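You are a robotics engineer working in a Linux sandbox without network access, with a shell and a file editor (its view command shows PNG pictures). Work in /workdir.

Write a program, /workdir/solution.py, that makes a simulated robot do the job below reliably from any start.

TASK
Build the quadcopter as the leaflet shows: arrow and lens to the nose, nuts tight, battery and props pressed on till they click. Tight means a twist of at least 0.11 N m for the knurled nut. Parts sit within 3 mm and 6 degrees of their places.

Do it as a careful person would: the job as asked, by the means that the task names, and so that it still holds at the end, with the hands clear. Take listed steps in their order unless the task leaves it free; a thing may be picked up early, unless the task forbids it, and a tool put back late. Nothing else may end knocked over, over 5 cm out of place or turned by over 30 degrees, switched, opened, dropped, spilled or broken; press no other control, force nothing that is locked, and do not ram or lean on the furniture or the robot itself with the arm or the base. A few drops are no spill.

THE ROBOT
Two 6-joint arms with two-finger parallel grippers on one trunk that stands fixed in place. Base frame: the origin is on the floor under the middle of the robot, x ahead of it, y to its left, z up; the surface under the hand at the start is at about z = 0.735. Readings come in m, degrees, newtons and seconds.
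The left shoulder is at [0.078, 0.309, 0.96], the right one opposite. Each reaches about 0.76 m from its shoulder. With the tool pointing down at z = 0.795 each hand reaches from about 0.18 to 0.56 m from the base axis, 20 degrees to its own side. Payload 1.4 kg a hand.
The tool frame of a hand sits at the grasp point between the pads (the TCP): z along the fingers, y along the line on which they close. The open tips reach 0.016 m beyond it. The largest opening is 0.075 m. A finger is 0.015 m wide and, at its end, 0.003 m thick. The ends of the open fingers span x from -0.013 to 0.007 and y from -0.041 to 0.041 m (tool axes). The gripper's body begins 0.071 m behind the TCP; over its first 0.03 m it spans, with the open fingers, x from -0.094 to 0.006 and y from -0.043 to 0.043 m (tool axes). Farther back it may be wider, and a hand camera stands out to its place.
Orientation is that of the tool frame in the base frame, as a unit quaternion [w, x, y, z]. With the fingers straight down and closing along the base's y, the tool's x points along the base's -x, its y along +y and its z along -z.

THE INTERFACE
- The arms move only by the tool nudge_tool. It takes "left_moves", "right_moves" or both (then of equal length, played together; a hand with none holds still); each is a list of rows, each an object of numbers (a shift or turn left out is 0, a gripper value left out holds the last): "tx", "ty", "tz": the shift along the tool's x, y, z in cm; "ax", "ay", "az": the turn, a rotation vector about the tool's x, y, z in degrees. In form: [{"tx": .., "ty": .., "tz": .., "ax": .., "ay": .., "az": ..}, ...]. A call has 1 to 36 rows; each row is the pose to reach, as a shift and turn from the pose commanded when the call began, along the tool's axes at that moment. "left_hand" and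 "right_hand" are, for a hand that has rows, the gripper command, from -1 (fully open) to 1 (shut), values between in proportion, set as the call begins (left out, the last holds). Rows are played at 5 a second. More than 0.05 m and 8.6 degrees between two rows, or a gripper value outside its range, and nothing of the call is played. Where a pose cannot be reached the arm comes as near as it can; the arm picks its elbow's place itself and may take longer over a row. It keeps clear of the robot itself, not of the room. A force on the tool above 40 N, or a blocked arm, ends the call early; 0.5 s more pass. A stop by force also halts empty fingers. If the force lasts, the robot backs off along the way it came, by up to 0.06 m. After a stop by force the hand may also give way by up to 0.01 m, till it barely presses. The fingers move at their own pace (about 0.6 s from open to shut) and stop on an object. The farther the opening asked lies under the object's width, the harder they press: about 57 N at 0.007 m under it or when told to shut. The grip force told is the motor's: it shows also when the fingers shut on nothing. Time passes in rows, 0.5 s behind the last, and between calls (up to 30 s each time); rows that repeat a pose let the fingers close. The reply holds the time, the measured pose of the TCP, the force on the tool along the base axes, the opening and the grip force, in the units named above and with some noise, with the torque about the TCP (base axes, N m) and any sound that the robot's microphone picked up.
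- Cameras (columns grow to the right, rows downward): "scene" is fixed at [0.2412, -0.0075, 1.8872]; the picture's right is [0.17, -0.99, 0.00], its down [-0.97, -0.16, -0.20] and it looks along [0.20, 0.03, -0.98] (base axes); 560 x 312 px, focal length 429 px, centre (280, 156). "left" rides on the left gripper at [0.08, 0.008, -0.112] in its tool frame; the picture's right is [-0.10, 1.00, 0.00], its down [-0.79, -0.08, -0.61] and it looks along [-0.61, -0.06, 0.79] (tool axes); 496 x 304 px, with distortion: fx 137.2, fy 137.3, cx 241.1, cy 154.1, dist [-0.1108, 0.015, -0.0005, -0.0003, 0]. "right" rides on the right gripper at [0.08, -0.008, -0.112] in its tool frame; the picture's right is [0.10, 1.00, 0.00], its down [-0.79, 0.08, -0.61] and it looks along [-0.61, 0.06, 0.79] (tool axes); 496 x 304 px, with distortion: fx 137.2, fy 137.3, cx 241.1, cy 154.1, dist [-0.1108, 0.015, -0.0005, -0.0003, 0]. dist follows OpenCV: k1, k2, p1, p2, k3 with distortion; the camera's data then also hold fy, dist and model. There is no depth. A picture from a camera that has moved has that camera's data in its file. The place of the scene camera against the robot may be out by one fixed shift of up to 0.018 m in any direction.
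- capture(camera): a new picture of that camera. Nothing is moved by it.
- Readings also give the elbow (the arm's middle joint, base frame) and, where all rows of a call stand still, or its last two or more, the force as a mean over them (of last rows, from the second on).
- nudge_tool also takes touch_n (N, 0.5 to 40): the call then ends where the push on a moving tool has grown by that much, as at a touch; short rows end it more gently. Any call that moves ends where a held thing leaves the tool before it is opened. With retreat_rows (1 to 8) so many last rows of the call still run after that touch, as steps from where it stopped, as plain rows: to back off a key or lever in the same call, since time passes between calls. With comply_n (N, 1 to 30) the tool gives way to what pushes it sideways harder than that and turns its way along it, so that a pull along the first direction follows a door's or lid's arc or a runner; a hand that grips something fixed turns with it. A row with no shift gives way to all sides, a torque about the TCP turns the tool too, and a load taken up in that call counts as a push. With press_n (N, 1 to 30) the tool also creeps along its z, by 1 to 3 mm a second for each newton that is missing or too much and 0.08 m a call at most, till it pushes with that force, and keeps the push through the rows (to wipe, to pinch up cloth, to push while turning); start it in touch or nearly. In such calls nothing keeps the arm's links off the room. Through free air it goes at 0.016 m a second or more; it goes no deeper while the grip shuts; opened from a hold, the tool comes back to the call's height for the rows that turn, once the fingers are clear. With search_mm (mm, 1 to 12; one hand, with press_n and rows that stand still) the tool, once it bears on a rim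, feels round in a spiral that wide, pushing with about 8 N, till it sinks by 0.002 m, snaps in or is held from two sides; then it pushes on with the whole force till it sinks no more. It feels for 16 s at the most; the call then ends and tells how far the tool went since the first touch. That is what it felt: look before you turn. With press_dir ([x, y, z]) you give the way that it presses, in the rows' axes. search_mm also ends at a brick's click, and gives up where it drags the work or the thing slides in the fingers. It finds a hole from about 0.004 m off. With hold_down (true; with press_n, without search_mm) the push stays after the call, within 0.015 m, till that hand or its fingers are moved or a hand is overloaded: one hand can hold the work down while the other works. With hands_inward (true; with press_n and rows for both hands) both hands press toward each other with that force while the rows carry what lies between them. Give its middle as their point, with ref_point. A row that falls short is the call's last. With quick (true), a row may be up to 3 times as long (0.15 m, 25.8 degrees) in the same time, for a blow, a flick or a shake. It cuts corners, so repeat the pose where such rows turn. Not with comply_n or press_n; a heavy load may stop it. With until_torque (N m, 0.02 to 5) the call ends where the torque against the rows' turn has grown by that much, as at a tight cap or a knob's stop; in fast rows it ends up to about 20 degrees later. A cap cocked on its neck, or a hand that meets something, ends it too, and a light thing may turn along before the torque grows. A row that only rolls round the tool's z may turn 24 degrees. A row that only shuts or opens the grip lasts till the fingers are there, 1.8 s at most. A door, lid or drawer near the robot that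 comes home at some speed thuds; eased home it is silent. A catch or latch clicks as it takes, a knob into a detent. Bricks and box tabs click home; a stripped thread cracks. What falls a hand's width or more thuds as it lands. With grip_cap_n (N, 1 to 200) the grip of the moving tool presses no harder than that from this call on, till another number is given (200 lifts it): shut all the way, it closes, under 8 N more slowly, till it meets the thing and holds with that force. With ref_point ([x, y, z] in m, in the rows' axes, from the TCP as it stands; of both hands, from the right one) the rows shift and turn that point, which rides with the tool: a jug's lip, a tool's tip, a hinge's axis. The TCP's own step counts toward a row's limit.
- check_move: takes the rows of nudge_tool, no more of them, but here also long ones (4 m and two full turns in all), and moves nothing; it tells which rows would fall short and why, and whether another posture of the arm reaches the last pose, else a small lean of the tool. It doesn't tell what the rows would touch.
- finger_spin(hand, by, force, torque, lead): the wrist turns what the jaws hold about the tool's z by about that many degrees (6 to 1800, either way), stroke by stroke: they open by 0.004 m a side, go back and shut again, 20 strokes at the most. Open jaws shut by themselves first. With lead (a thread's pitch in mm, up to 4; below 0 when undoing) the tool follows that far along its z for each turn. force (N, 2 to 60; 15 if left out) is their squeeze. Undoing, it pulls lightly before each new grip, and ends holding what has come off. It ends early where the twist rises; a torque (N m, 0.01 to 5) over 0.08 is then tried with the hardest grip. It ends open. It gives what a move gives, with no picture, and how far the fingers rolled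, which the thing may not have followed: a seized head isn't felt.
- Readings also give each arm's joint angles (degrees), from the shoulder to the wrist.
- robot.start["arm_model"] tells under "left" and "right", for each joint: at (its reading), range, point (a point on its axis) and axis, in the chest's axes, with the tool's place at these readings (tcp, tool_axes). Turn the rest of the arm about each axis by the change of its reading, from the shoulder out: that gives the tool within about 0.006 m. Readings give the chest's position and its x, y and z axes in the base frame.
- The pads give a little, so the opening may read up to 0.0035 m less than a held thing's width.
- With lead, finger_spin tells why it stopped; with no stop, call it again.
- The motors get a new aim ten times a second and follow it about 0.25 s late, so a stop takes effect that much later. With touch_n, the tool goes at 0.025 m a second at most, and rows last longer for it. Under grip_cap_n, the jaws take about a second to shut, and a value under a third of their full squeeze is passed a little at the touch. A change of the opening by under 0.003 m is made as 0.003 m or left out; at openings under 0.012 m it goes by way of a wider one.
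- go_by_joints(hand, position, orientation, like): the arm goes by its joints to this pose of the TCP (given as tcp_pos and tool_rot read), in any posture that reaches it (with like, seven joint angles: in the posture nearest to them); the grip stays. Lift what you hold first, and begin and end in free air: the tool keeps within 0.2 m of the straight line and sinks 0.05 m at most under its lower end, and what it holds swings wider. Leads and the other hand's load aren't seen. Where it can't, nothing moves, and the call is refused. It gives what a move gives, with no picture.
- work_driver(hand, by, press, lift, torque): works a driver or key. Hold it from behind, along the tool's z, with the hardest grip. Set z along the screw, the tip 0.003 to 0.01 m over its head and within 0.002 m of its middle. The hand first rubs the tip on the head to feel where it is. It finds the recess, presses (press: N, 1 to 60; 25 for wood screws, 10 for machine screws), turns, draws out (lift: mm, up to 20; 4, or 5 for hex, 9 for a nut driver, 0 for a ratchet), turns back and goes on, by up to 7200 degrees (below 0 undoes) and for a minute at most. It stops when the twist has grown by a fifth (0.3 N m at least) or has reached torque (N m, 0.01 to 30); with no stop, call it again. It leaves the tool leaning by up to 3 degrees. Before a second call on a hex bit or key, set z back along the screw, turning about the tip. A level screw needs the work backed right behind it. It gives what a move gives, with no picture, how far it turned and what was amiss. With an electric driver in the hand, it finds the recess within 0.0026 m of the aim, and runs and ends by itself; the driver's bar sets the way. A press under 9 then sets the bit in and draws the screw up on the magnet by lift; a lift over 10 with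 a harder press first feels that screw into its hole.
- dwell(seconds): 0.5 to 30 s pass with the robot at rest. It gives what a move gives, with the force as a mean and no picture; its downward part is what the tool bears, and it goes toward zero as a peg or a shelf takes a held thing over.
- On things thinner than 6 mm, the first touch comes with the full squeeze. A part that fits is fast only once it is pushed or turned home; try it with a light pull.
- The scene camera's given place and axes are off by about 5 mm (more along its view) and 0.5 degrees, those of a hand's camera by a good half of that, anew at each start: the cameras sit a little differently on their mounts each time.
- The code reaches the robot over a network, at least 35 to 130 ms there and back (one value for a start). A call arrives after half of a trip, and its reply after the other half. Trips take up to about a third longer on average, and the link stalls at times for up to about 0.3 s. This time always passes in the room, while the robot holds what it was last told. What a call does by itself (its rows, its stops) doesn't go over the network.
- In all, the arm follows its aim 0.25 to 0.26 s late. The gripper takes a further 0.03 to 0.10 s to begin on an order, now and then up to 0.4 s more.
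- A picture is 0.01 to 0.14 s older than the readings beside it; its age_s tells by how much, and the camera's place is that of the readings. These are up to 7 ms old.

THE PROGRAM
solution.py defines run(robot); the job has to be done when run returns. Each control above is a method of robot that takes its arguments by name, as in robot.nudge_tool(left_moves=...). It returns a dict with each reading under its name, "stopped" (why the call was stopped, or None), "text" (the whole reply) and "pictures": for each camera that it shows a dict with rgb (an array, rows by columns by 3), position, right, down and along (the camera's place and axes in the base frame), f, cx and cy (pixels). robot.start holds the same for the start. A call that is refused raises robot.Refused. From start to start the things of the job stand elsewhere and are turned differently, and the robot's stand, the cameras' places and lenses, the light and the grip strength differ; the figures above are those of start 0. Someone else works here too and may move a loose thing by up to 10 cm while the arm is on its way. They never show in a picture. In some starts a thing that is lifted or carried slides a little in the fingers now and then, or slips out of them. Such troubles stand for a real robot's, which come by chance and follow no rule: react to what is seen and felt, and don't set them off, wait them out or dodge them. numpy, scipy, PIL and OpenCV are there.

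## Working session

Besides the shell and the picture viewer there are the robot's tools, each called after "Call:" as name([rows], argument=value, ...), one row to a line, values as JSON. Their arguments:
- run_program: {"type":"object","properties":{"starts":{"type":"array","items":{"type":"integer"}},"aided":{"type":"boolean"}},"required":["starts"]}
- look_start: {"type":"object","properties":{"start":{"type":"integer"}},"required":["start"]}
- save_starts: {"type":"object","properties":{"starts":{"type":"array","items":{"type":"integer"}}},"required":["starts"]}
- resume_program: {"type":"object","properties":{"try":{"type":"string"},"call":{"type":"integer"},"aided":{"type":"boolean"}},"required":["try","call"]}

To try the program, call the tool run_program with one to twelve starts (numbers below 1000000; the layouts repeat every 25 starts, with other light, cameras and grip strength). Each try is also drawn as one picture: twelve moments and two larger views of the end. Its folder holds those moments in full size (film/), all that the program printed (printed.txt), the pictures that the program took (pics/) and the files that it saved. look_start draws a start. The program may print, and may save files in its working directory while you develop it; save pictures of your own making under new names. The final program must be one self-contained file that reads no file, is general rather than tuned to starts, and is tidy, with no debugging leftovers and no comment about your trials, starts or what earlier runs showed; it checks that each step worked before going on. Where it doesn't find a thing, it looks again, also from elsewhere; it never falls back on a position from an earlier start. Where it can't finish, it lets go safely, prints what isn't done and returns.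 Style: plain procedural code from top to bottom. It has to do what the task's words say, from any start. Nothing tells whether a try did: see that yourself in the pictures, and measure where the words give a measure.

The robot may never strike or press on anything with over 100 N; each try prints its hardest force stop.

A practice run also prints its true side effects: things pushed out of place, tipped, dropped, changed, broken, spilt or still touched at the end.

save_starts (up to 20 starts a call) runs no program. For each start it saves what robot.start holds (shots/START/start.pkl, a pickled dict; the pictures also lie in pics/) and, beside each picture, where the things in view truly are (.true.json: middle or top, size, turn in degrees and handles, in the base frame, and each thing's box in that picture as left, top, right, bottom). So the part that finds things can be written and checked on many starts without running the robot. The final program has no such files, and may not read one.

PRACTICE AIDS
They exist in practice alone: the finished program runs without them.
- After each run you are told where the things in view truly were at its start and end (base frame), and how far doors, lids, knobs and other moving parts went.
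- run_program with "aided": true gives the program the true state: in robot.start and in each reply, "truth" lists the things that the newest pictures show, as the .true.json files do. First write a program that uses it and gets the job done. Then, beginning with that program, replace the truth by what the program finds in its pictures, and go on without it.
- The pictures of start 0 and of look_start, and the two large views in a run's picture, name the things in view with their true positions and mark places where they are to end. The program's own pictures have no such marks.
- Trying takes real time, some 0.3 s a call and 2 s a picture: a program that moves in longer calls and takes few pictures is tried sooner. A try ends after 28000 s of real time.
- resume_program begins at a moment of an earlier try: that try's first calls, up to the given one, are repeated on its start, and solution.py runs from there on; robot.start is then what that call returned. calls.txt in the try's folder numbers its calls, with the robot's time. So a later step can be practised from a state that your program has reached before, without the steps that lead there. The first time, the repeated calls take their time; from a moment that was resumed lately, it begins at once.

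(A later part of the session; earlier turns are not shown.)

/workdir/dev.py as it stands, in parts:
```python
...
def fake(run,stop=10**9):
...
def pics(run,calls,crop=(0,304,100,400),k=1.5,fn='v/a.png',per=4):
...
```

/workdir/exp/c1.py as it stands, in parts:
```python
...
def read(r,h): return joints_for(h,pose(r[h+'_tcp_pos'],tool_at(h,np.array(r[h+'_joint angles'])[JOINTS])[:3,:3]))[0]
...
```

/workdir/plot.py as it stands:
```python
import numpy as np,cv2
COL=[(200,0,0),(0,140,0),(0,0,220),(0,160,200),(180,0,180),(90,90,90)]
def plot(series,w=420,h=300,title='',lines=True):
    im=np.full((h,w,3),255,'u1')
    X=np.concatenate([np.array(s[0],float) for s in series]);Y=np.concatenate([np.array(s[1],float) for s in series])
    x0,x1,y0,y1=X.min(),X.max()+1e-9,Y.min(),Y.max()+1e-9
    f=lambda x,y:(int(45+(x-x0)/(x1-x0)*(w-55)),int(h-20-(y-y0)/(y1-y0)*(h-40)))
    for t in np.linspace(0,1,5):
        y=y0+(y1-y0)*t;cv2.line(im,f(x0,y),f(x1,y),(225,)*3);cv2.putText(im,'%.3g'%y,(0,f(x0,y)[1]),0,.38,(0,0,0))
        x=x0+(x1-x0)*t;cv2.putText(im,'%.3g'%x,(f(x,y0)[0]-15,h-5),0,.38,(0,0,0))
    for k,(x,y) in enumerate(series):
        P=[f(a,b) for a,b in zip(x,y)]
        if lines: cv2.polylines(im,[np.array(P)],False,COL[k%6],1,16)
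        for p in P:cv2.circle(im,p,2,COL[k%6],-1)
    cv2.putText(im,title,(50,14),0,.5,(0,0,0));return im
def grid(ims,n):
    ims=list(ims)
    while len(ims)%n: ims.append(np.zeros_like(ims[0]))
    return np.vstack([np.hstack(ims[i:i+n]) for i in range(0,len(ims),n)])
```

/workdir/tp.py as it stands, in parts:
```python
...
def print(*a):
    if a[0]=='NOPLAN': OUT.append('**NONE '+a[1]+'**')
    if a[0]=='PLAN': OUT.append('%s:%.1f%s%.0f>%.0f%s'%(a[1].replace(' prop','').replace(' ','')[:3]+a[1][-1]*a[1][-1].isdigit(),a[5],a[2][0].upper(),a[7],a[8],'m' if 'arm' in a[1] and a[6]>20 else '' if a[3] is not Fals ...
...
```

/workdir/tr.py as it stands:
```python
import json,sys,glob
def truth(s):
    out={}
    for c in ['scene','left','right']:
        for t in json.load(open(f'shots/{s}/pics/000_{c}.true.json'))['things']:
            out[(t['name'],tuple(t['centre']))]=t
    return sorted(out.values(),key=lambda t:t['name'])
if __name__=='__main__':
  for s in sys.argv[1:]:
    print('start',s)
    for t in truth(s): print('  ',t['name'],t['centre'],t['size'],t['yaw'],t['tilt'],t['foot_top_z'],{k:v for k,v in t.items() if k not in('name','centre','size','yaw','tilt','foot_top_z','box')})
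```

Call:
run_program(starts=[150,151,153,155,156,157,136,137,138,141,143,147])

```text
start 150: the program ran to its end; ended at 2582 s after 1013 calls; force stops 0; side effects: none; picture: runs/027_start150/film.png
truly, at the start (base frame, m): motor arm middle [0.498, 0.465, 0.746], turned 176.0 degrees; motor arm middle [0.372, 0.361, 0.762], turned -71.0 degrees; motor arm middle [0.479, 0.305, 0.762], turned 90.0 degrees; motor arm middle [0.541, 0.305, 0.762], turned 90.0 degrees; arm clamp plate middle [0.385, 0.18, 0.757], turned -90.0 degrees; motor driver board middle [0.403, 0.024, 0.751], turned 164.0 degrees; autopilot board middle [0.584, 0.087, 0.751], turned 45.0 degrees; nose camera middle [0.592, 0.338, 0.758], turned 41.0 degrees; top deck middle [0.592, -0.23, 0.766], turned -90.0 degrees; knurled nut middle [0.346, 0.024, 0.753], turned 100.0 degrees; knurled nut middle [0.397, 0.093, 0.753], turned 0.0 degrees; knurled nut middle [0.436, -0.327, 0.753], turned -18.0 degrees; clip-in battery middle [0.579, -0.423, 0.761], turned -148.0 degrees; orange push-on prop middle [0.325, -0.346, 0.754], turned 71.0 degrees; green push-on prop middle [0.504, -0.139, 0.754], turned -34.0 degrees; orange push-on prop middle [0.461, -0.469, 0.754], turned 78.0 degrees
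truly, at the end (base frame, m): motor arm middle [0.468, -0.076, 0.765], turned -134.0 degrees; motor arm middle [0.47, 0.039, 0.765], turned 133.0 degrees; motor arm middle [0.581, -0.076, 0.765], turned -44.0 degrees; motor arm middle [0.583, 0.035, 0.765], turned 43.0 degrees; arm clamp plate middle [0.525, -0.02, 0.756], turned 178.0 degrees; motor driver board middle [0.525, -0.02, 0.762], turned 88.0 degrees; nose camera middle [0.461, -0.017, 0.762], turned -92.0 degrees; top deck middle [0.512, -0.019, 0.777], turned -92.0 degrees; knurled nut middle [0.555, 0.008, 0.793], turned 159.0 degrees; knurled nut middle [0.553, -0.05, 0.793], turned -41.0 degrees; knurled nut middle [0.495, -0.048, 0.793], turned -26.0 degrees; knurled nut middle [0.497, 0.01, 0.793], turned -95.0 degrees; clip-in battery middle [0.525, -0.02, 0.801], turned -93.0 degrees; green push-on prop middle [0.431, -0.115, 0.784], turned 46.0 degrees; orange push-on prop middle [0.62, -0.114, 0.784], turned 17.0 degrees; green push-on prop middle [0.623, 0.071, 0.784], turned -17.0 degrees

start 151: the program ran to its end; ended at 3164 s after 1344 calls; force stops 0; side effects: none; picture: runs/027_start151/film.png
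truly, at the start (base frame, m): motor arm middle [0.355, 0.305, 0.762], turned 90.0 degrees; motor arm middle [0.457, 0.421, 0.762], turned -2.0 degrees; motor arm middle [0.479, 0.305, 0.762], turned 90.0 degrees; motor arm middle [0.596, 0.182, 0.762], turned 83.0 degrees; arm clamp plate middle [0.385, 0.18, 0.757], turned -90.0 degrees; motor driver board middle [0.327, -0.037, 0.751], turned -151.0 degrees; autopilot board middle [0.54, 0.071, 0.751], turned -103.0 degrees; top deck middle [0.592, -0.23, 0.766], turned -90.0 degrees; knurled nut middle [0.447, 0.043, 0.753], turned -40.0 degrees; knurled nut middle [0.513, -0.226, 0.753], turned -177.0 degrees; knurled nut middle [0.345, -0.155, 0.753], turned 28.0 degrees; knurled nut middle [0.391, -0.216, 0.753], turned 58.0 degrees; clip-in battery middle [0.584, -0.445, 0.761], turned -159.0 degrees; orange push-on prop middle [0.335, -0.382, 0.754], turned -91.0 degrees; green push-on prop middle [0.501, -0.124, 0.754], turned -154.0 degrees; orange push-on prop middle [0.513, -0.338, 0.754], turned 91.0 degrees
truly, at the end (base frame, m): motor arm middle [0.471, 0.039, 0.765], turned 133.0 degrees; motor arm middle [0.466, -0.075, 0.765], turned -137.0 degrees; motor arm middle [0.585, 0.034, 0.765], turned 43.0 degrees; motor arm middle [0.579, -0.08, 0.765], turned -47.0 degrees; arm clamp plate middle [0.525, -0.02, 0.756], turned 177.0 degrees; nose camera middle [0.461, -0.017, 0.762], turned -93.0 degrees; top deck middle [0.512, -0.02, 0.777], turned -93.0 degrees; knurled nut middle [0.497, 0.01, 0.793], turned -173.0 degrees; knurled nut middle [0.555, 0.007, 0.793], turned 92.0 degrees; clip-in battery middle [0.525, -0.021, 0.801], turned -92.0 degrees; orange push-on prop middle [0.434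, 0.078, 0.784], turned 133.0 degrees; green push-on prop middle [0.625, 0.07, 0.784], turned 163.0 degrees; orange push-on prop middle [0.615, -0.119, 0.784], turned 13.0 degrees; green push-on prop middle [0.426, -0.112, 0.784], turned 43.0 degrees

start 153: the program ran to its end; ended at 2980 s after 1269 calls; force stops 0; side effects: none; picture: runs/027_start153/film.png
truly, at the start (base frame, m): motor arm middle [0.373, 0.47, 0.762], turned -96.0 degrees; motor arm middle [0.458, 0.55, 0.762], turned -82.0 degrees; motor arm middle [0.529, 0.405, 0.762], turned 90.0 degrees; motor arm middle [0.622, 0.536, 0.761], turned 169.0 degrees; arm clamp plate middle [0.435, 0.28, 0.757], turned -90.0 degrees; motor driver board middle [0.485, 0.19, 0.753], turned 149.0 degrees; autopilot board middle [0.605, 0.289, 0.756], turned 118.0 degrees; nose camera middle [0.591, 0.459, 0.758], turned 74.0 degrees; top deck middle [0.593, -0.105, 0.766], turned 168.0 degrees; knurled nut middle [0.449, -0.368, 0.753], turned -106.0 degrees; knurled nut middle [0.439, -0.093, 0.753], turned -116.0 degrees; clip-in battery middle [0.613, -0.238, 0.761], turned 152.0 degrees; orange push-on prop middle [0.4, -0.275, 0.757], turned -90.0 degrees; green push-on prop middle [0.497, -0.297, 0.754], turned 83.0 degrees; orange push-on prop middle [0.538, -0.275, 0.757], turned -90.0 degrees; green push-on prop middle [0.43, 0.003, 0.754], turned -41.0 degrees
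truly, at the end (base frame, m): motor arm middle [0.628, 0.139, 0.765], turned 48.0 degrees; motor arm middle [0.516, 0.134, 0.765], turned 137.0 degrees; motor arm middle [0.633, 0.027, 0.765], turned -42.0 degrees; motor arm middle [0.52, 0.021, 0.765], turned -133.0 degrees; arm clamp plate middle [0.574, 0.08, 0.756], turned -88.0 degrees; nose camera middle [0.51, 0.078, 0.762], turned -88.0 degrees; top deck middle [0.561, 0.08, 0.777], turned -88.0 degrees; knurled nut middle [0.544, 0.108, 0.793], turned -35.0 degrees; knurled nut middle [0.602, 0.11, 0.793], turned -101.0 degrees; clip-in battery middle [0.574, 0.081, 0.801], turned 92.0 degrees; orange push-on prop middle [0.477, 0.171, 0.784], turned -43.0 degrees; green push-on prop middle [0.483, -0.019, 0.784], turned 48.0 degrees; orange push-on prop middle [0.674, -0.009, 0.784], turned 2.0 degrees; green push-on prop middle [0.664, 0.179, 0.784], turned 17.0 degrees; grey project board middle [0.555, 0.08, 0.745], turned -90.0 degrees

start 155: the program ran to its end; ended at 2877 s after 1341 calls; force stops 0; side effects: none; picture: runs/027_start155/film.png
truly, at the start (base frame, m): motor arm middle [0.31, -0.038, 0.762], turned 1.0 degrees; motor arm middle [0.475, 0.351, 0.762], turned 180.0 degrees; motor arm middle [0.32, 0.357, 0.762], turned -88.0 degrees; motor arm middle [0.491, 0.255, 0.762], turned 90.0 degrees; arm clamp plate middle [0.335, 0.13, 0.757], turned -90.0 degrees; motor driver board middle [0.317, -0.097, 0.751], turned -2.0 degrees; autopilot board middle [0.515, 0.13, 0.757], turned -90.0 degrees; nose camera middle [0.531, 0.073, 0.758], turned -32.0 degrees; top deck middle [0.521, -0.247, 0.766], turned -171.0 degrees; knurled nut middle [0.335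, -0.21, 0.753], turned -117.0 degrees; knurled nut middle [0.27, -0.125, 0.753], turned -80.0 degrees; knurled nut middle [0.316, -0.165, 0.753], turned -74.0 degrees; knurled nut middle [0.314, -0.487, 0.753], turned -125.0 degrees; clip-in battery middle [0.53, -0.373, 0.761], turned 48.0 degrees; orange push-on prop middle [0.385, -0.408, 0.755], turned -80.0 degrees; green push-on prop middle [0.476, -0.503, 0.754], turned -85.0 degrees
truly, at the end (base frame, m): motor arm middle [0.529, -0.129, 0.765], turned -47.0 degrees; motor arm middle [0.416, -0.125, 0.765], turned -137.0 degrees; motor arm middle [0.42, -0.011, 0.765], turned 134.0 degrees; motor arm middle [0.534, -0.015, 0.765], turned 44.0 degrees; arm clamp plate middle [0.475, -0.07, 0.756], turned 176.0 degrees; motor driver board middle [0.475, -0.071, 0.762], turned -93.0 degrees; autopilot board middle [0.475, -0.071, 0.77], turned -93.0 degrees; nose camera middle [0.412, -0.067, 0.762], turned -93.0 degrees; top deck middle [0.462, -0.07, 0.777], turned -93.0 degrees; knurled nut middle [0.445, -0.098, 0.793], turned 151.0 degrees; clip-in battery middle [0.475, -0.071, 0.801], turned 87.0 degrees; orange push-on prop middle [0.566, -0.168, 0.784], turned -17.0 degrees; green push-on prop middle [0.376, -0.161, 0.784], turned -137.0 degrees; orange push-on prop middle [0.383, 0.028, 0.784], turned -46.0 degrees; green push-on prop middle [0.573, 0.022, 0.784], turned 44.0 degrees; quadcopter bottom plate middle [0.479, -0.07, 0.773], turned -92.0 degrees

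start 156: the program ran to its end; ended at 2883 s after 1164 calls; force stops 0; side effects: none; picture: runs/027_start156/film.png
truly, at the start (base frame, m): motor arm middle [0.384, 0.252, 0.762], turned 84.0 degrees; motor arm middle [0.405, 0.36, 0.762], turned 3.0 degrees; motor arm middle [0.47, 0.26, 0.762], turned -106.0 degrees; motor arm middle [0.686, 0.309, 0.762], turned -167.0 degrees; arm clamp plate middle [0.385, 0.13, 0.757], turned -90.0 degrees; motor driver board middle [0.323, 0.052, 0.751], turned 160.0 degrees; autopilot board middle [0.541, 0.109, 0.754], turned 17.0 degrees; nose camera middle [0.595, 0.18, 0.758], turned -81.0 degrees; top deck middle [0.549, -0.296, 0.766], turned 88.0 degrees; knurled nut middle [0.459, -0.231, 0.753], turned -76.0 degrees; knurled nut middle [0.368, -0.339, 0.753], turned -3.0 degrees; knurled nut middle [0.391, 0.023, 0.753], turned -117.0 degrees; knurled nut middle [0.314, -0.023, 0.753], turned 93.0 degrees; clip-in battery middle [0.579, -0.492, 0.761], turned 69.0 degrees; orange push-on prop middle [0.336, -0.467, 0.754], turned -54.0 degrees; green push-on prop middle [0.45, -0.484, 0.754], turned 100.0 degrees
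truly, at the end (base frame, m): motor arm middle [0.585, -0.016, 0.765], turned 42.0 degrees; motor arm middle [0.471, -0.011, 0.765], turned 133.0 degrees; motor arm middle [0.58, -0.129, 0.765], turned -47.0 degrees; motor arm middle [0.467, -0.124, 0.765], turned -138.0 degrees; arm clamp plate middle [0.526, -0.07, 0.756], turned 177.0 degrees; nose camera middle [0.462, -0.067, 0.762], turned -93.0 degrees; top deck middle [0.513, -0.07, 0.777], turned -93.0 degrees; knurled nut middle [0.556, -0.042, 0.793], turned -122.0 degrees; knurled nut middle [0.498, -0.04, 0.793], turned -60.0 degrees; knurled nut middle [0.553, -0.1, 0.793], turned 173.0 degrees; knurled nut middle [0.495, -0.098, 0.793], turned -1.0 degrees; clip-in battery middle [0.526, -0.07, 0.801], turned 88.0 degrees; orange push-on prop middle [0.434, 0.029, 0.784], turned 133.0 degrees; green push-on prop middle [0.426, -0.16, 0.784], turned 42.0 degrees; orange push-on prop middle [0.617, -0.168, 0.784], turned 13.0 degrees; green push-on prop middle [0.625, 0.02, 0.784], turned 147.0 degrees

start 157: the program ran to its end; ended at 3107 s after 1294 calls; force stops 0; side effects: none; picture: runs/027_start157/film.png
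truly, at the start (base frame, m): motor arm middle [0.335, 0.186, 0.762], turned 151.0 degrees; motor arm middle [0.342, 0.341, 0.762], turned -147.0 degrees; motor arm middle [0.429, 0.205, 0.762], turned 90.0 degrees; motor arm middle [0.502, 0.287, 0.762], turned -91.0 degrees; arm clamp plate middle [0.335, 0.08, 0.757], turned -90.0 degrees; motor driver board middle [0.351, -0.041, 0.751], turned -81.0 degrees; autopilot board middle [0.536, -0.001, 0.751], turned 14.0 degrees; nose camera middle [0.556, 0.105, 0.758], turned -61.0 degrees; top deck middle [0.542, -0.33, 0.766], turned -90.0 degrees; knurled nut middle [0.333, -0.193, 0.753], turned 125.0 degrees; knurled nut middle [0.295, -0.032, 0.753], turned -150.0 degrees; knurled nut middle [0.285, -0.577, 0.743], turned 0.0 degrees; knurled nut middle [0.271, -0.323, 0.753], turned 178.0 degrees; clip-in battery middle [0.492, -0.518, 0.761], turned -17.0 degrees; orange push-on prop middle [0.261, -0.452, 0.754], turned -87.0 degrees; green push-on prop middle [0.31, -0.281, 0.754], turned 0.0 degrees
truly, at the end (base frame, m): motor arm middle [0.529, -0.179, 0.765], turned -48.0 degrees; motor arm middle [0.416, -0.175, 0.765], turned -137.0 degrees; motor arm middle [0.534, -0.065, 0.765], turned 44.0 degrees; motor arm middle [0.42, -0.061, 0.765], turned 133.0 degrees; arm clamp plate middle [0.475, -0.12, 0.756], turned 177.0 degrees; motor driver board middle [0.475, -0.12, 0.762], turned 177.0 degrees; autopilot board middle [0.475, -0.12, 0.77], turned -93.0 degrees; nose camera middle [0.411, -0.117, 0.762], turned -93.0 degrees; top deck middle [0.462, -0.12, 0.777], turned -93.0 degrees; knurled nut middle [0.503, -0.15, 0.793], turned 166.0 degrees; knurled nut middle [0.505, -0.092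, 0.793], turned 100.0 degrees; knurled nut middle [0.445, -0.148, 0.793], turned -35.0 degrees; knurled nut middle [0.447, -0.09, 0.793], turned -90.0 degrees; clip-in battery middle [0.475, -0.12, 0.801], turned -92.0 degrees; orange push-on prop middle [0.384, -0.021, 0.784], turned -47.0 degrees; green push-on prop middle [0.573, -0.028, 0.784], turned -151.0 degrees

start 136: the program ran to its end; ended at 2506 s after 1108 calls; force stops 0; side effects: none; picture: runs/027_start136/film.png
truly, at the start (base frame, m): motor arm middle [0.305, 0.305, 0.762], turned 90.0 degrees; motor arm middle [0.367, 0.305, 0.762], turned 90.0 degrees; motor arm middle [0.457, 0.282, 0.762], turned -130.0 degrees; motor arm middle [0.548, 0.393, 0.762], turned -20.0 degrees; arm clamp plate middle [0.335, 0.18, 0.757], turned -90.0 degrees; motor driver board middle [0.349, 0.059, 0.751], turned 28.0 degrees; autopilot board middle [0.515, 0.18, 0.757], turned -90.0 degrees; nose camera middle [0.538, 0.24, 0.758], turned -6.0 degrees; top deck middle [0.542, -0.23, 0.766], turned -90.0 degrees; knurled nut middle [0.354, -0.15, 0.753], turned 104.0 degrees; knurled nut middle [0.267, 0.03, 0.753], turned -158.0 degrees; knurled nut middle [0.48, 0.1, 0.753], turned -169.0 degrees; knurled nut middle [0.266, -0.105, 0.753], turned -19.0 degrees; clip-in battery middle [0.505, -0.353, 0.761], turned 31.0 degrees; orange push-on prop middle [0.3, -0.375, 0.757], turned -90.0 degrees; green push-on prop middle [0.393, -0.253, 0.754], turned -22.0 degrees
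truly, at the end (base frame, m): motor arm middle [0.42, 0.038, 0.765], turned 133.0 degrees; motor arm middle [0.529, -0.078, 0.765], turned -47.0 degrees; motor arm middle [0.534, 0.034, 0.765], turned 42.0 degrees; motor arm middle [0.416, -0.074, 0.765], turned -138.0 degrees; arm clamp plate middle [0.475, -0.02, 0.756], turned 178.0 degrees; motor driver board middle [0.475, -0.02, 0.762], turned 177.0 degrees; autopilot board middle [0.475, -0.02, 0.77], turned -92.0 degrees; nose camera middle [0.411, -0.017, 0.762], turned -92.0 degrees; top deck middle [0.462, -0.019, 0.777], turned -92.0 degrees; knurled nut middle [0.447, 0.01, 0.793], turned -110.0 degrees; knurled nut middle [0.505, 0.008, 0.793], turned 179.0 degrees; knurled nut middle [0.445, -0.048, 0.793], turned -159.0 degrees; clip-in battery middle [0.475, -0.019, 0.801], turned 88.0 degrees; orange push-on prop middle [0.566, -0.117, 0.784], turned 133.0 degrees; green push-on prop middle [0.376, -0.11, 0.784], turned 41.0 degrees; orange push-on prop middle [0.384, 0.078, 0.784], turned 133.0 degrees

start 137: the program ran to its end; ended at 2669 s after 1148 calls; force stops 0; side effects: none; picture: runs/027_start137/film.png
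truly, at the start (base frame, m): motor arm middle [0.365, 0.358, 0.762], turned -90.0 degrees; motor arm middle [0.417, 0.255, 0.762], turned 90.0 degrees; motor arm middle [0.479, 0.255, 0.762], turned 90.0 degrees; motor arm middle [0.541, 0.255, 0.762], turned 90.0 degrees; arm clamp plate middle [0.385, 0.13, 0.757], turned -90.0 degrees; motor driver board middle [0.39, 0.046, 0.751], turned -18.0 degrees; autopilot board middle [0.614, 0.335, 0.751], turned -175.0 degrees; nose camera middle [0.598, 0.275, 0.758], turned 121.0 degrees; top deck middle [0.534, -0.262, 0.766], turned -70.0 degrees; knurled nut middle [0.328, -0.318, 0.753], turned -157.0 degrees; knurled nut middle [0.338, -0.166, 0.753], turned 161.0 degrees; knurled nut middle [0.452, 0.033, 0.753], turned -164.0 degrees; knurled nut middle [0.331, -0.065, 0.753], turned -86.0 degrees; clip-in battery middle [0.567, -0.377, 0.761], turned 136.0 degrees; orange push-on prop middle [0.327, -0.462, 0.754], turned -124.0 degrees; green push-on prop middle [0.442, -0.425, 0.757], turned -90.0 degrees
truly, at the end (base frame, m): motor arm middle [0.466, -0.124, 0.765], turned -137.0 degrees; motor arm middle [0.584, -0.017, 0.765], turned 41.0 degrees; motor arm middle [0.579, -0.128, 0.765], turned -47.0 degrees; motor arm middle [0.47, -0.011, 0.765], turned 133.0 degrees; arm clamp plate middle [0.525, -0.07, 0.756], turned -93.0 degrees; motor driver board middle [0.525, -0.07, 0.762], turned -93.0 degrees; autopilot board middle [0.525, -0.07, 0.77], turned -93.0 degrees; nose camera middle [0.461, -0.067, 0.762], turned -92.0 degrees; top deck middle [0.512, -0.069, 0.777], turned -93.0 degrees; knurled nut middle [0.497, -0.04, 0.793], turned 113.0 degrees; knurled nut middle [0.555, -0.042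, 0.793], turned -133.0 degrees; clip-in battery middle [0.525, -0.07, 0.801], turned 88.0 degrees; orange push-on prop middle [0.433, 0.028, 0.784], turned -46.0 degrees; green push-on prop middle [0.427, -0.161, 0.784], turned 43.0 degrees; orange push-on prop middle [0.615, -0.168, 0.784], turned -2.0 degrees; green push-on prop middle [0.625, 0.019, 0.784], turned 161.0 degrees

start 138: the program ran to its end; ended at 2747 s after 1196 calls; force stops 0; side effects: none; picture: runs/027_start138/film.png
truly, at the start (base frame, m): motor arm middle [0.355, 0.255, 0.762], turned 90.0 degrees; motor arm middle [0.398, 0.255, 0.762], turned 91.0 degrees; motor arm middle [0.478, 0.296, 0.762], turned 102.0 degrees; motor arm middle [0.556, 0.399, 0.762], turned -102.0 degrees; arm clamp plate middle [0.385, 0.13, 0.757], turned -90.0 degrees; motor driver board middle [0.45, -0.151, 0.753], turned 137.0 degrees; autopilot board middle [0.559, 0.01, 0.751], turned -102.0 degrees; nose camera middle [0.587, 0.188, 0.758], turned -27.0 degrees; top deck middle [0.592, -0.28, 0.766], turned -90.0 degrees; knurled nut middle [0.354, -0.039, 0.753], turned -125.0 degrees; knurled nut middle [0.361, -0.117, 0.753], turned 166.0 degrees; knurled nut middle [0.474, -0.207, 0.753], turned 152.0 degrees; clip-in battery middle [0.568, -0.372, 0.761], turned 104.0 degrees; orange push-on prop middle [0.317, -0.29, 0.754], turned 75.0 degrees; green push-on prop middle [0.438, -0.463, 0.754], turned 96.0 degrees; orange push-on prop middle [0.534, -0.512, 0.754], turned 109.0 degrees
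truly, at the end (base frame, m): motor arm middle [0.579, -0.128, 0.765], turned -47.0 degrees; motor arm middle [0.584, -0.016, 0.765], turned 41.0 degrees; motor arm middle [0.471, -0.011, 0.765], turned 132.0 degrees; motor arm middle [0.466, -0.124, 0.765], turned -136.0 degrees; arm clamp plate middle [0.525, -0.07, 0.756], turned 177.0 degrees; motor driver board middle [0.525, -0.07, 0.762], turned 177.0 degrees; autopilot board middle [0.525, -0.07, 0.77], turned -93.0 degrees; nose camera middle [0.462, -0.067, 0.762], turned -93.0 degrees; top deck middle [0.512, -0.07, 0.777], turned -92.0 degrees; knurled nut middle [0.494, -0.098, 0.793], turned 151.0 degrees; knurled nut middle [0.555, -0.042, 0.793], turned 96.0 degrees; knurled nut middle [0.552, -0.1, 0.793], turned -168.0 degrees; knurled nut middle [0.497, -0.04, 0.793], turned -173.0 degrees; clip-in battery middle [0.525, -0.07, 0.801], turned 88.0 degrees; orange push-on prop middle [0.615, -0.168, 0.784], turned -2.0 degrees; green push-on prop middle [0.427, -0.162, 0.784], turned 43.0 degrees

start 141: the program ran to its end; ended at 2292 s after 933 calls; force stops 0; side effects: none; picture: runs/027_start141/film.png
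truly, at the start (base frame, m): motor arm middle [0.305, 0.355, 0.762], turned 90.0 degrees; motor arm middle [0.367, 0.355, 0.762], turned 90.0 degrees; motor arm middle [0.429, 0.355, 0.762], turned 90.0 degrees; motor arm middle [0.491, 0.355, 0.762], turned 90.0 degrees; arm clamp plate middle [0.335, 0.23, 0.757], turned -90.0 degrees; motor driver board middle [0.27, 0.48, 0.748], turned 171.0 degrees; autopilot board middle [0.515, 0.23, 0.757], turned -90.0 degrees; nose camera middle [0.62, 0.413, 0.758], turned -35.0 degrees; top deck middle [0.519, -0.19, 0.766], turned 23.0 degrees; knurled nut middle [0.352, 0.166, 0.753], turned 28.0 degrees; knurled nut middle [0.441, 0.112, 0.753], turned -37.0 degrees; clip-in battery middle [0.535, -0.34, 0.761], turned 15.0 degrees; orange push-on prop middle [0.299, -0.286, 0.754], turned 30.0 degrees; green push-on prop middle [0.392, -0.325, 0.757], turned -90.0 degrees; orange push-on prop middle [0.462, -0.442, 0.745], turned -178.0 degrees; green push-on prop middle [0.32, -0.035, 0.754], turned -32.0 degrees
truly, at the end (base frame, m): motor arm middle [0.421, -0.03, 0.765], turned -132.0 degrees; motor arm middle [0.528, 0.089, 0.765], turned 48.0 degrees; motor arm middle [0.533, -0.024, 0.765], turned -43.0 degrees; motor arm middle [0.415, 0.084, 0.765], turned 137.0 degrees; arm clamp plate middle [0.474, 0.03, 0.756], turned 3.0 degrees; motor driver board middle [0.475, 0.03, 0.762], turned 92.0 degrees; autopilot board middle [0.475, 0.03, 0.77], turned -88.0 degrees; nose camera middle [0.411, 0.028, 0.762], turned -88.0 degrees; top deck middle [0.461, 0.03, 0.777], turned -88.0 degrees; knurled nut middle [0.444, 0.058, 0.793], turned 79.0 degrees; knurled nut middle [0.447, 0.0, 0.793], turned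 -48.0 degrees; knurled nut middle [0.502, 0.06, 0.793], turned -81.0 degrees; clip-in battery middle [0.474, 0.031, 0.801], turned 91.0 degrees; orange push-on prop middle [0.573, -0.061, 0.784], turned -162.0 degrees; green push-on prop middle [0.385, -0.07, 0.784], turned 48.0 degrees; orange push-on prop middle [0.376, 0.121, 0.784], turned -118.0 degrees

start 143: the program ran to its end; ended at 2703 s after 1111 calls; force stops 0; side effects: none; picture: runs/027_start143/film.png
truly, at the start (base frame, m): motor arm middle [0.305, 0.255, 0.762], turned 90.0 degrees; motor arm middle [0.367, 0.255, 0.762], turned 90.0 degrees; motor arm middle [0.429, 0.255, 0.762], turned 90.0 degrees; motor arm middle [0.534, 0.364, 0.762], turned -156.0 degrees; arm clamp plate middle [0.335, 0.13, 0.757], turned -90.0 degrees; motor driver board middle [0.352, -0.042, 0.751], turned -148.0 degrees; autopilot board middle [0.505, 0.044, 0.751], turned -137.0 degrees; nose camera middle [0.546, 0.203, 0.758], turned 112.0 degrees; top deck middle [0.542, -0.28, 0.766], turned -90.0 degrees; knurled nut middle [0.481, -0.201, 0.753], turned 145.0 degrees; knurled nut middle [0.271, -0.12, 0.753], turned 132.0 degrees; knurled nut middle [0.353, -0.163, 0.753], turned 65.0 degrees; knurled nut middle [0.282, -0.209, 0.753], turned 105.0 degrees; clip-in battery middle [0.547, -0.484, 0.761], turned 176.0 degrees; orange push-on prop middle [0.278, -0.45, 0.754], turned -75.0 degrees; green push-on prop middle [0.385, -0.268, 0.754], turned 2.0 degrees
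truly, at the end (base frame, m): motor arm middle [0.421, -0.01, 0.765], turned 133.0 degrees; motor arm middle [0.534, -0.016, 0.765], turned 43.0 degrees; motor arm middle [0.529, -0.129, 0.765], turned -47.0 degrees; motor arm middle [0.416, -0.125, 0.765], turned -137.0 degrees; arm clamp plate middle [0.475, -0.07, 0.756], turned 177.0 degrees; motor driver board middle [0.475, -0.07, 0.762], turned 177.0 degrees; autopilot board middle [0.475, -0.07, 0.77], turned -93.0 degrees; nose camera middle [0.412, -0.067, 0.762], turned -92.0 degrees; top deck middle [0.462, -0.07, 0.777], turned -93.0 degrees; knurled nut middle [0.505, -0.042, 0.793], turned 177.0 degrees; knurled nut middle [0.447, -0.04, 0.793], turned 11.0 degrees; knurled nut middle [0.503, -0.1, 0.793], turned 16.0 degrees; knurled nut middle [0.445, -0.098, 0.793], turned 67.0 degrees; clip-in battery middle [0.475, -0.07, 0.801], turned -93.0 degrees; orange push-on prop middle [0.566, -0.168, 0.784], turned -2.0 degrees; green push-on prop middle [0.573, 0.021, 0.784], turned 148.0 degrees

start 147: the program ran to its end; ended at 2922 s after 1110 calls; force stops 0; side effects: none; picture: runs/027_start147/film.png
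truly, at the start (base frame, m): motor arm middle [0.301, 0.562, 0.759], turned -115.0 degrees; motor arm middle [0.367, 0.405, 0.762], turned 90.0 degrees; motor arm middle [0.429, 0.405, 0.762], turned 90.0 degrees; motor arm middle [0.468, 0.533, 0.762], turned -28.0 degrees; arm clamp plate middle [0.335, 0.28, 0.757], turned -90.0 degrees; motor driver board middle [0.31, 0.125, 0.751], turned 101.0 degrees; autopilot board middle [0.535, 0.313, 0.754], turned 105.0 degrees; nose camera middle [0.551, 0.447, 0.758], turned -21.0 degrees; top deck middle [0.542, -0.13, 0.766], turned -90.0 degrees; knurled nut middle [0.399, -0.361, 0.753], turned 174.0 degrees; knurled nut middle [0.408, -0.097, 0.753], turned -8.0 degrees; knurled nut middle [0.272, -0.116, 0.753], turned -145.0 degrees; knurled nut middle [0.251, 0.126, 0.741], turned 110.0 degrees; clip-in battery middle [0.54, -0.226, 0.761], turned -180.0 degrees; orange push-on prop middle [0.291, -0.355, 0.754], turned -111.0 degrees; green push-on prop middle [0.357, -0.193, 0.754], turned 92.0 degrees
truly, at the end (base frame, m): motor arm middle [0.415, 0.134, 0.765], turned 137.0 degrees; motor arm middle [0.533, 0.026, 0.765], turned -43.0 degrees; motor arm middle [0.529, 0.139, 0.765], turned 47.0 degrees; motor arm middle [0.421, 0.021, 0.765], turned -133.0 degrees; arm clamp plate middle [0.474, 0.08, 0.756], turned 3.0 degrees; motor driver board middle [0.475, 0.08, 0.762], turned -178.0 degrees; autopilot board middle [0.475, 0.08, 0.77], turned -88.0 degrees; nose camera middle [0.412, 0.078, 0.762], turned -87.0 degrees; top deck middle [0.461, 0.079, 0.777], turned -87.0 degrees; knurled nut middle [0.447, 0.05, 0.793], turned 153.0 degrees; knurled nut middle [0.502, 0.11, 0.793], turned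 13.0 degrees; knurled nut middle [0.505, 0.052, 0.797], turned -63.0 degrees; knurled nut middle [0.445, 0.108, 0.793], turned 42.0 degrees; clip-in battery middle [0.474, 0.08, 0.801], turned 92.0 degrees; orange push-on prop middle [0.376, 0.171, 0.784], turned -42.0 degrees; green push-on prop middle [0.384, -0.018, 0.784], turned 47.0 degrees
```

```bash
cd /workdir; for r in runs/027_*; do echo -n "$r: "; tail -n 2 $r/out.txt | tr '\n' ' ' | cut -c1-150;  grep -E "PLAN" $r/out.txt | sed -E 's/^\[[0-9]+\] PLAN ([a-z ]+[0-9]?) (left|right).*/\1/' | sort | uniq -c | awk '$1>2{printf "%s; ", $0}' | tr -s ' '; echo; done; grep -n "MARK" runs/027_start147/out.txt | cut -c1-80
```

```text
runs/027_start136: [1108] The quadcopter is built. [1108] real 5470 s cpu 302 s 
 4 green prop 1; 
runs/027_start137: [1148] The quadcopter is built. [1148] real 6381 s cpu 287 s 
 4 autopilot; 
runs/027_start138: [1196] The quadcopter is built. [1196] real 6639 s cpu 276 s 
 3 orange prop 1; 
runs/027_start141: [933] The quadcopter is built. [933] real 4676 s cpu 277 s 
 3 arm 4; 3 battery; 
runs/027_start143: [1111] The quadcopter is built. [1111] real 5664 s cpu 376 s 
 3 orange prop 2; 
runs/027_start147: [1110] Not done: nut 4. [1110] real 5798 s cpu 1443 s 
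 3 battery; 6 deck; 3 green prop 2; 10 nut 3; 3 orange prop 2; 
runs/027_start150: [1013] Not done: orange prop 1. [1013] real 5954 s cpu 260 s 
 3 arm 4; 
runs/027_start151: [1344] The quadcopter is built. [1344] real 7221 s cpu 389 s 
 4 nut 4; 4 orange prop 1; 3 orange prop 2; 
runs/027_start153: [1269] The quadcopter is built. [1269] real 7708 s cpu 233 s 
 3 clamp; 
runs/027_start155: [1341] The quadcopter is built. [1341] real 6728 s cpu 331 s 
 4 arm 3; 3 camera; 3 green prop 2; 
runs/027_start156: [1164] The quadcopter is built. [1164] real 5964 s cpu 318 s 
 4 arm 1; 4 arm 2; 5 green prop 1; 
runs/027_start157: [1294] The quadcopter is built. [1294] real 6576 s cpu 855 s 
 3 battery; 5 nut 3; 3 nut 4; 3 orange prop 1; 3 orange prop 2; 
2:[41] MARK arm 3 t=103 real=195
21:[86] MARK arm 2 t=230 real=408
35:[114] MARK arm 1 t=290 real=488
49:[138] MARK arm 4 t=341 real=557
64:[163] MARK clamp t=396 real=631
79:[190] MARK driver t=453 real=719
91:[214] MARK camera t=504 real=792
104:[235] MARK autopilot t=545 real=851
116:[259] MARK deck t=599 real=961
148:[331] MARK nut 2 t=757 real=1134
187:[386] MARK nut 3 t=944 real=1597
234:[523] MARK nut 3 t=1277 real=2288
275:[587] MARK nut 3 t=1520 real=3030
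349:[732] MARK battery t=2084 real=4410
371:[778] MARK green prop 2 t=2193 real=4571
390:[820] MARK orange prop 1 t=2314 real=4783
409:[866] MARK green prop 1 t=2430 real=4962
433:[912] MARK orange prop 2 t=2533 real=5148
456:[967] MARK check t=2673 real=5352
490:[1083] MARK check t=2854 real=5749
495:[1108] MARK end t=2916 real=5793
```

```bash
cd /workdir && sed -n 187,275p runs/027_start147/out.txt | grep -v "cut short" | cut -c1-170; echo; sed -n '/MARK check/,$p' runs/027_start150/out.txt | grep -v "cut short" | cut -c1-150
```

```text
[386] MARK nut 3 t=944 real=1597
[386] PLAN nut 3 left (29 -29) 1 3.1 16.5 20 20
[388] there? 25 0.35 0.95 ((0.52 59 (13.8 141)))
[392] NOPLAN nut 3 None
[396] NOPLAN nut 3 None
[396] PLAN nut 4 left (29 -29) 1 1.4 16.5 25 25
[398] there? 23 0.54 0.84 ((0.85 0.18 (0.93 31)))
[401] down (0.42 1.2 0.23 0.28 0.01 0.14) (0.12 -0.90 0.20) (59 48 87 30 70 -48)
[405] lifted (18.2 0.86 0.53) 15.6 (1.3 0.47)
[407] over (29 0.86 0.79) (927 0.77 11.3) (0.32 1.3 26 -0.09 0.16 0.11) (29 47 72 39 88 -6.5)
[409]  seen (29 0.80 0.49) (1003 0.73 8.7) (0.00 0.00)
[410]   tuned 1 (0.21 0.14 0.05) (1.6 -0.70 6.1 -0.46 -0.19 -0.05)
[411]   dipped (0.82 -0.25 -5.8 -0.00 0.46 0.00) (0.70 0.42 -0.59)
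[412]    down (1.1 -0.38 3.6 -0.06 0.15 -0.06) (-0.86 0.18 3.6)
[417] round left 155 15.0 (4.3 -1.9 16.1) (969 0.89 12.1) (29 67 35 76 104 75)
[421] round left 155 15.0 (-0.98 0.11 10.8) (966 0.90 9.3) (29 65 40 74 104 76)
[425] round left 155 15.0 (2.4 -0.56 15.3) (966 0.89 9.3) (29 66 37 75 104 76)
[429] round left 155 15.0 (0.86 0.79 16.0) (961 0.89 6.4) (29 65 38 75 104 76)
[431] seated? 32 0.96 (0.46 -0.09 4.8 -0.00 0.00 -0.05)
[434] round left 155 15.0 (0.41 0.44 14.0) (977 0.88 12.6) (29 66 37 76 104 76)
[438] round left 155 15.0 (1.9 -1.2 13.6) (978 0.89 3.8) (29 67 35 76 104 76)
[440] the arm is not where it was sent
[444] round left 155 15.0 (1.0 -1.3 10.6) (970 0.90 3.4) (29 66 38 75 104 76)
[448] round left 155 15.0 (-0.05 0.21 11.7) (981 0.89 3.1) (29 67 37 75 104 76)
[450] seated? 33 1.00 (0.48 0.02 4.7 0.00 0.01 0.04)
[453] round left 155 15.0 (1.0 -0.68 13.7) (977 0.90 6.0) (29 68 34 77 104 76)
[457] round left 155 15.0 (3.1 -2.1 13.2) (973 0.88 2.6) (29 68 35 76 104 76)
[461] round left 155 15.0 (-1.4 0.67 12.7) (967 0.89 2.7) (29 65 40 74 104 76)
[465] round left 155 15.0 (2.3 -3.0 22) (979 0.89 3.1) (29 66 36 76 104 76)
[467] seated? 33 0.95 (0.36 -0.02 4.7 0.00 0.00 -0.05)
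[470] round left 155 15.0 (3.5 -3.4 17.5) (981 0.89 4.9) (29 67 35 76 104 76)
[474] round left 155 15.0 (-0.12 -1.3 10.8) (978 0.88 2.5) (29 66 38 75 104 76)
[478] round left 155 15.0 (-1.8 1.4 6.2) (974 0.90 1.7) (29 66 40 73 104 76)
[482] round left 155 15.0 (3.2 -2.7 19.7) (975 0.91 5.4) (29 66 36 75 104 76)
[484] seated? 32 0.90 (0.41 -0.01 4.6 0.00 0.00 0.03)
[487] round left 155 15.0 (4.2 -3.6 17.0) (972 0.90 7.0) (29 67 35 76 104 76)
[489] the arm is not where it was sent
[493] round left 155 15.0 (2.4 -0.14 15.5) (973 0.90 5.7) (29 66 37 75 104 76)
[497] round left 155 15.0 (-3.4 2.4 5.4) (981 0.88 3.8) (29 65 41 73 104 76)
[501] round left 155 15.0 (0.06 -0.52 11.4) (989 0.89 2.1) (29 66 38 74 104 76)
[503] seated? 33 0.96 (0.32 -0.04 4.7 -0.01 -0.00 -0.04)
[506] round left 155 15.0 (2.3 -1.7 15.5) (981 0.89 1.5) (29 66 37 75 104 76)
[508] the arm is not where it was sent
[512] round left 155 15.0 (1.5 -2.6 16.2) (984 0.89 2.5) (29 66 37 75 104 76)
[516] round left 155 15.0 (-11.9 7.2 11.8) (988 0.88 9.3) (29 65 39 77 104 75)
[520] round left 155 15.0 (3.6 -1.3 17.4) (979 0.90 1.9) (29 66 37 75 104 76)
[522] seated? 33 0.98 (0.22 -0.06 4.6 -0.01 -0.01 -0.05)
[523] MARK nut 3 t=1277 real=2288
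[523] NOPLAN nut 3 None
[527] NOPLAN nut 3 None
[527] PLAN nut 1 right (-29 -29) 1 1.4 16.5 25 25
[531] there? 24 0.93 0.89 ((0.90 0.27 (0.30 0.90)))
[534] down (-1.3 0.46 -0.32 0.21 0.56 0.18) (-0.28 -0.91 0.30) (-16.7 29 121 23 65 -75)
[538] lifted (24 0.80 2.7) 14.7 (0.73 0.36)
[540] over (22 0.92 0.42) (943 0.88 7.5) (-2.8 1.5 27 0.05 0.12 0.32) (43 45 74 35 89 -0.22)
[542]  seen (24 0.94 0.32) (986 0.86 3.8) (0.00 0.00)
[546]   tuned 4 (0.25 0.48 0.10) (2.2 1.7 9.9 0.51 -0.76 -0.18)
[547]   dipped (-0.52 0.63 -4.4 -0.14 0.29 -0.10) (-1.0 -1.6 -2.2)
[548]    down (-0.41 1.0 4.8 -0.17 0.26 -0.01) (-0.08 0.80 4.0)
[555] round left 220 10.0 (0.49 -1.3 2.0) (937 0.86 6.0) (31 52 68 67 99 108)
[556] stroke 0 220 (1.4 0.40 1.5) (1.6 -1.6 0.02) 15.3 17.8 -0.60
[557]   back (1.9 3.1 1.0)
[558] stroke 220 221 (2.7 -0.00 0.51) (1.4 -1.1 0.52) 15.3 13.6 -0.52
[559]   back (0.87 1.7 1.1)
[560] stroke 441 221 (1.9 -0.03 0.45) (2.1 -0.84 0.53) 15.3 13.5 -0.67
[561]   back (1.2 3.1 1.1)
[562] stroke 662 221 (2.0 0.12 0.61) (1.5 -1.4 0.12) 15.3 13.5 -0.61
[563]   back (1.1 2.4 0.53)
[564] stroke 882 221 (2.4 -0.33 -0.27) (3.5 -3.5 -0.15) 15.3 13.5 -0.54
[565]   back (0.00 1.3 0.90)
[566] stroke 1103 220 (1.8 -0.32 0.23) (1.3 -0.36 -0.38) 15.3 13.2 -0.89
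[567]   back (1.1 1.7 1.2)
[568] stroke 1323 221 (2.3 -0.48 0.37) (2.2 -0.84 -0.27) 15.3 13.2 -0.70
[569]   back (1.6 3.1 0.92)
[570] stroke 1544 220 (2.7 -0.59 0.22) (1.6 -0.86 -0.58) 15.3 12.8 -0.84
[571]   back (1.6 0.11 0.88)
[572] stroke 1764 221 (2.6 -0.46 0.63) (1.5 -0.56 0.22) 14.7 51 -0.62
[573]   back (-0.41 0.20 0.49)
[574] TEXT stopped in row 14 (left hand): the torque grew by the amount asked; the commanded pose is now the measured one
[575] stroke 1985 118 (-0.56 -0.85 0.86) (0.19 0.41 -0.30) 14.7 51 -0.50
[576]   resists? 1.5 (0.37 0.07 -0.18 0.63 -0.59 -2.2) (0.07 -0.10 0.26) (-1.00 -0.23 0.29)
[579]   back (1.5 1.9 0.41)
[580] TEXT stopped in row 4 (left hand): the torque grew by the amount asked; the commanded pose is now the measured one
[581] stroke 2103 2.2 (0.70 1.1 -0.02) (-0.40 -0.01 0.19) 15.3 51 -1.6
[582]   resists? 1.6 (0.08 0.08 -0.16 -1.1 0.48 -2.3) (0.02 -0.02 0.37) (0.71 -0.88 0.91)
[586] seated? 31 0.82 (-0.36 -0.01 0.07 0.00 0.00 0.49)
[587] MARK nut 3 t=1520 real=3030
```

```bash
cd /workdir && head -3 runs/027_start150/out.txt | cut -c1-200; tail -n 12 runs/027_start150/out.txt | cut -c1-170; python3 tr.py 0 | cut -c1-130; grep -n "orange prop 1" runs/027_start150/out.txt | head
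```

```text
[42] missing ()
[43] MARK arm 3 t=105 real=166
[43] PLAN autopilot left False 2 3.1 41 30 30
[922]  seen (97 0.71 0.44) (278 0.87 0.76) (0.00 0.00)
[926]   tuned 4 (0.45 0.04 0.05) (2.0 1.1 6.3 0.73 -0.26 -0.06)
[927]   dipped (-0.68 -0.39 -1.1 0.21 0.71 -0.07) (-1.8 -1.1 -0.24)
[928]   dipped (-0.84 -0.17 -5.0 0.07 0.97 -0.07) (-0.04 -0.10 1.6)
[929]    down (0.01 -0.24 1.1 -0.04 -0.10 0.09) (0.92 0.21 3.6)
[930]   pressed 16 16 (-0.18 -0.27 1.3 -0.13 -0.15 0.18) (-0.05 0.10 2.1) 13.8
[931] TEXT heard: snap
[931]   pressed 24 24 (-0.09 0.25 0.03 -0.03 -0.09 0.09) (-0.33 0.90 1.3) 13.8
[936] MARK orange prop 1 t=2425 real=5773
[1011] MARK end t=2577 real=5949
[1013] Not done: orange prop 1.
[1013] real 5954 s cpu 260 s
start 0
   arm clamp plate [0.385, 0.18, 0.757] [0.072, 0.072, 0.003] -90.0 0 [0.756, 0.759] {}
   autopilot board [0.584, 0.087, 0.751] [0.041, 0.041, 0.008] 45.0 0 [0.747, 0.755] {}
   clip-in battery [0.579, -0.423, 0.761] [0.032, 0.072, 0.028] -148.0 0 [0.747, 0.775] {}
   green push-on prop [0.504, -0.139, 0.754] [0.127, 0.015, 0.02] -34.0 90 [0.747, 0.762] {}
   green push-on prop [0.407, -0.209, 0.754] [0.127, 0.015, 0.02] -96.0 90 [0.747, 0.762] {}
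   knurled nut [0.397, 0.093, 0.753] [0.017, 0.017, 0.012] 0.0 0 [0.747, 0.759] {}
   knurled nut [0.503, -0.249, 0.753] [0.017, 0.017, 0.012] -12.0 0 [0.747, 0.759] {}
   motor arm [0.498, 0.465, 0.746] [0.136, 0.029, 0.031] 176.0 91 [0.727, 0.765] {}
   motor arm [0.372, 0.361, 0.762] [0.136, 0.029, 0.031] -71.0 0 [0.747, 0.778] {}
   motor arm [0.479, 0.305, 0.762] [0.136, 0.029, 0.031] 90.0 0 [0.747, 0.778] {}
   motor arm [0.541, 0.305, 0.762] [0.136, 0.029, 0.031] 90.0 0 [0.747, 0.778] {}
   motor driver board [0.403, 0.024, 0.751] [0.044, 0.044, 0.008] 164.0 0 [0.747, 0.755] {}
   nose camera [0.592, 0.338, 0.758] [0.02, 0.031, 0.023] 41.0 0 [0.747, 0.77] {}
   orange push-on prop [0.325, -0.346, 0.754] [0.127, 0.015, 0.02] 71.0 90 [0.747, 0.762] {}
   orange push-on prop [0.461, -0.469, 0.754] [0.127, 0.015, 0.02] 78.0 90 [0.747, 0.762] {}
   top deck [0.592, -0.23, 0.766] [0.072, 0.114, 0.038] -90.0 0 [0.747, 0.785] {}
442:[778] MARK orange prop 1 t=2069 real=5227
443:[778] PLAN orange prop 1 right False 2 5.4 14.4 27 48
449:[790] orange prop 1 is not between the fingers
484:[936] MARK orange prop 1 t=2425 real=5773
486:[1013] Not done: orange prop 1.
```

View /workdir/runs/027_start150/film.png

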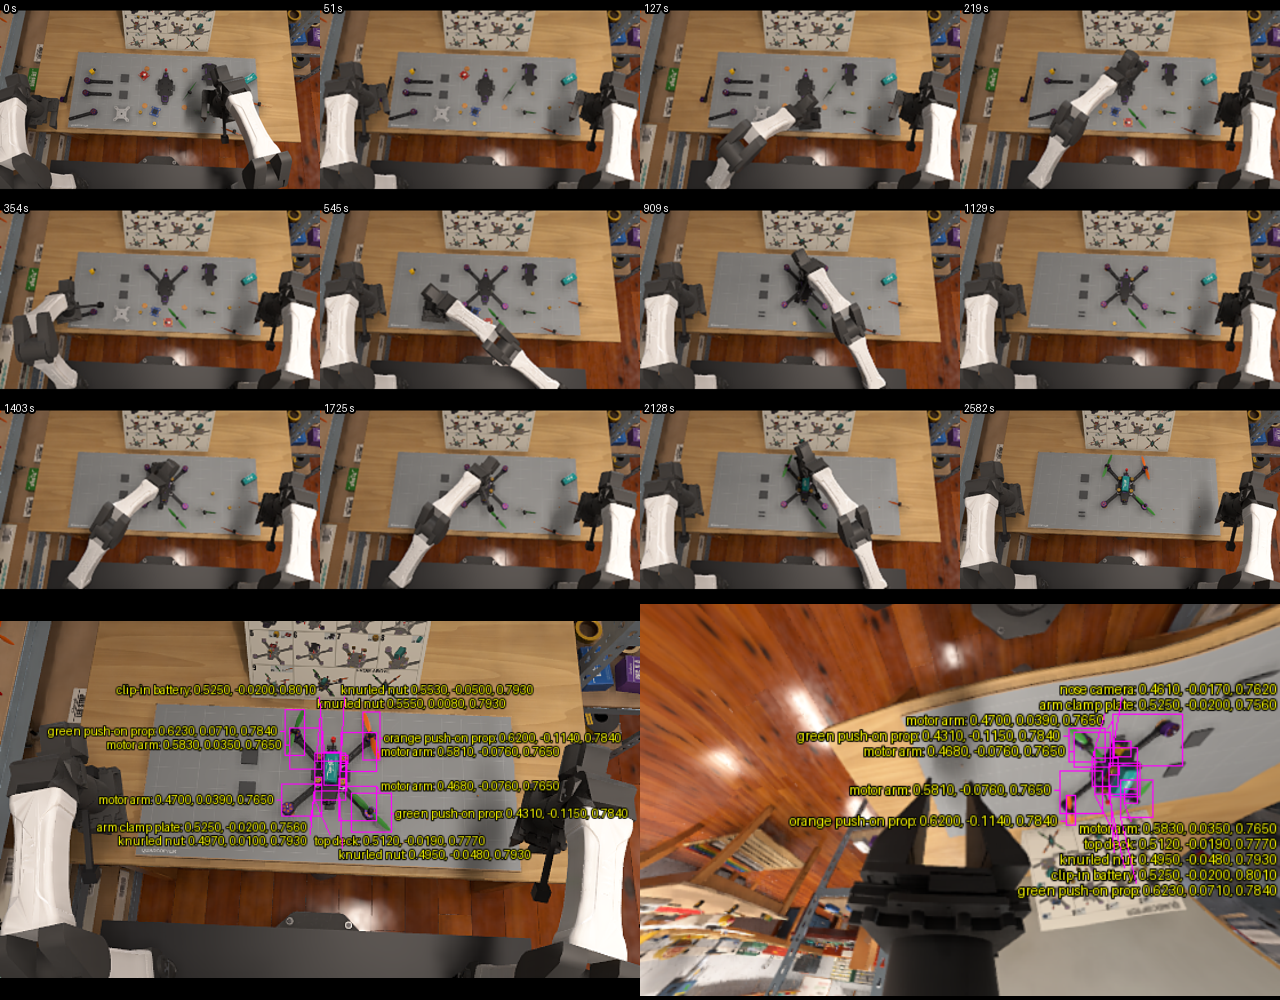

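```bash
cd /workdir && sed -n 442,452p runs/027_start150/out.txt | cut -c1-170; cat > /tmp/q.py <<'E'
exec(open('/workdir/dev.py').read())
log=fake('027_start150').log
print([ (i+1,k['camera']) for i,(n,k,r) in enumerate(log) if n=='capture' and 778<i<830])
pics('027_start150',[779,783,791,793,795,797,799,801,803],crop=(0,304,0,496),k=1.05,per=3)
E
python3 /tmp/q.py
```

```text
[778] MARK orange prop 1 t=2069 real=5227
[778] PLAN orange prop 1 right False 2 5.4 14.4 27 48
[782] there? 98 0.92 0.36 ((0.36 90 (0.56 2.1)))
[785] down (-2.5 2.1 0.52 0.22 0.77 0.15) (-0.21 -0.10 0.70) (-12.9 53 91 62 87 2.1)
[786] down (3.6 0.45 0.39 -0.02 -0.30 0.37) (0.19 1.3 0.30) (-12.9 52 92 62 87 2.3)
[787] down (-2.2 1.1 0.20 0.15 0.04 0.12) (0.59 -0.80 0.71) (-12.7 53 90 63 87 2.3)
[788] TEXT heard: thud, thud
[790] orange prop 1 is not between the fingers
[864] PLAN orange prop 2 right False 2 5.9 14.4 8.1 55
[868] there? 99 0.86 0.35 ((0.36 89 (1.1 12.7)))
[871] down (-1.2 -0.28 -0.78 0.13 0.29 -0.08) (-1.7 0.09 0.36) (-22 68 49 68 92 -11.8)
[(782, 'right'), (784, 'right'), (792, 'right'), (794, 'right'), (796, 'right'), (798, 'right'), (800, 'right'), (802, 'right'), (804, 'right'), (806, 'right'), (808, 'right'), (810, 'right'), (814, 'left'), (816, 'left'), (818, 'left'), (820, 'left'), (822, 'left'), (824, 'left'), (826, 'left'), (828, 'left')]
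```

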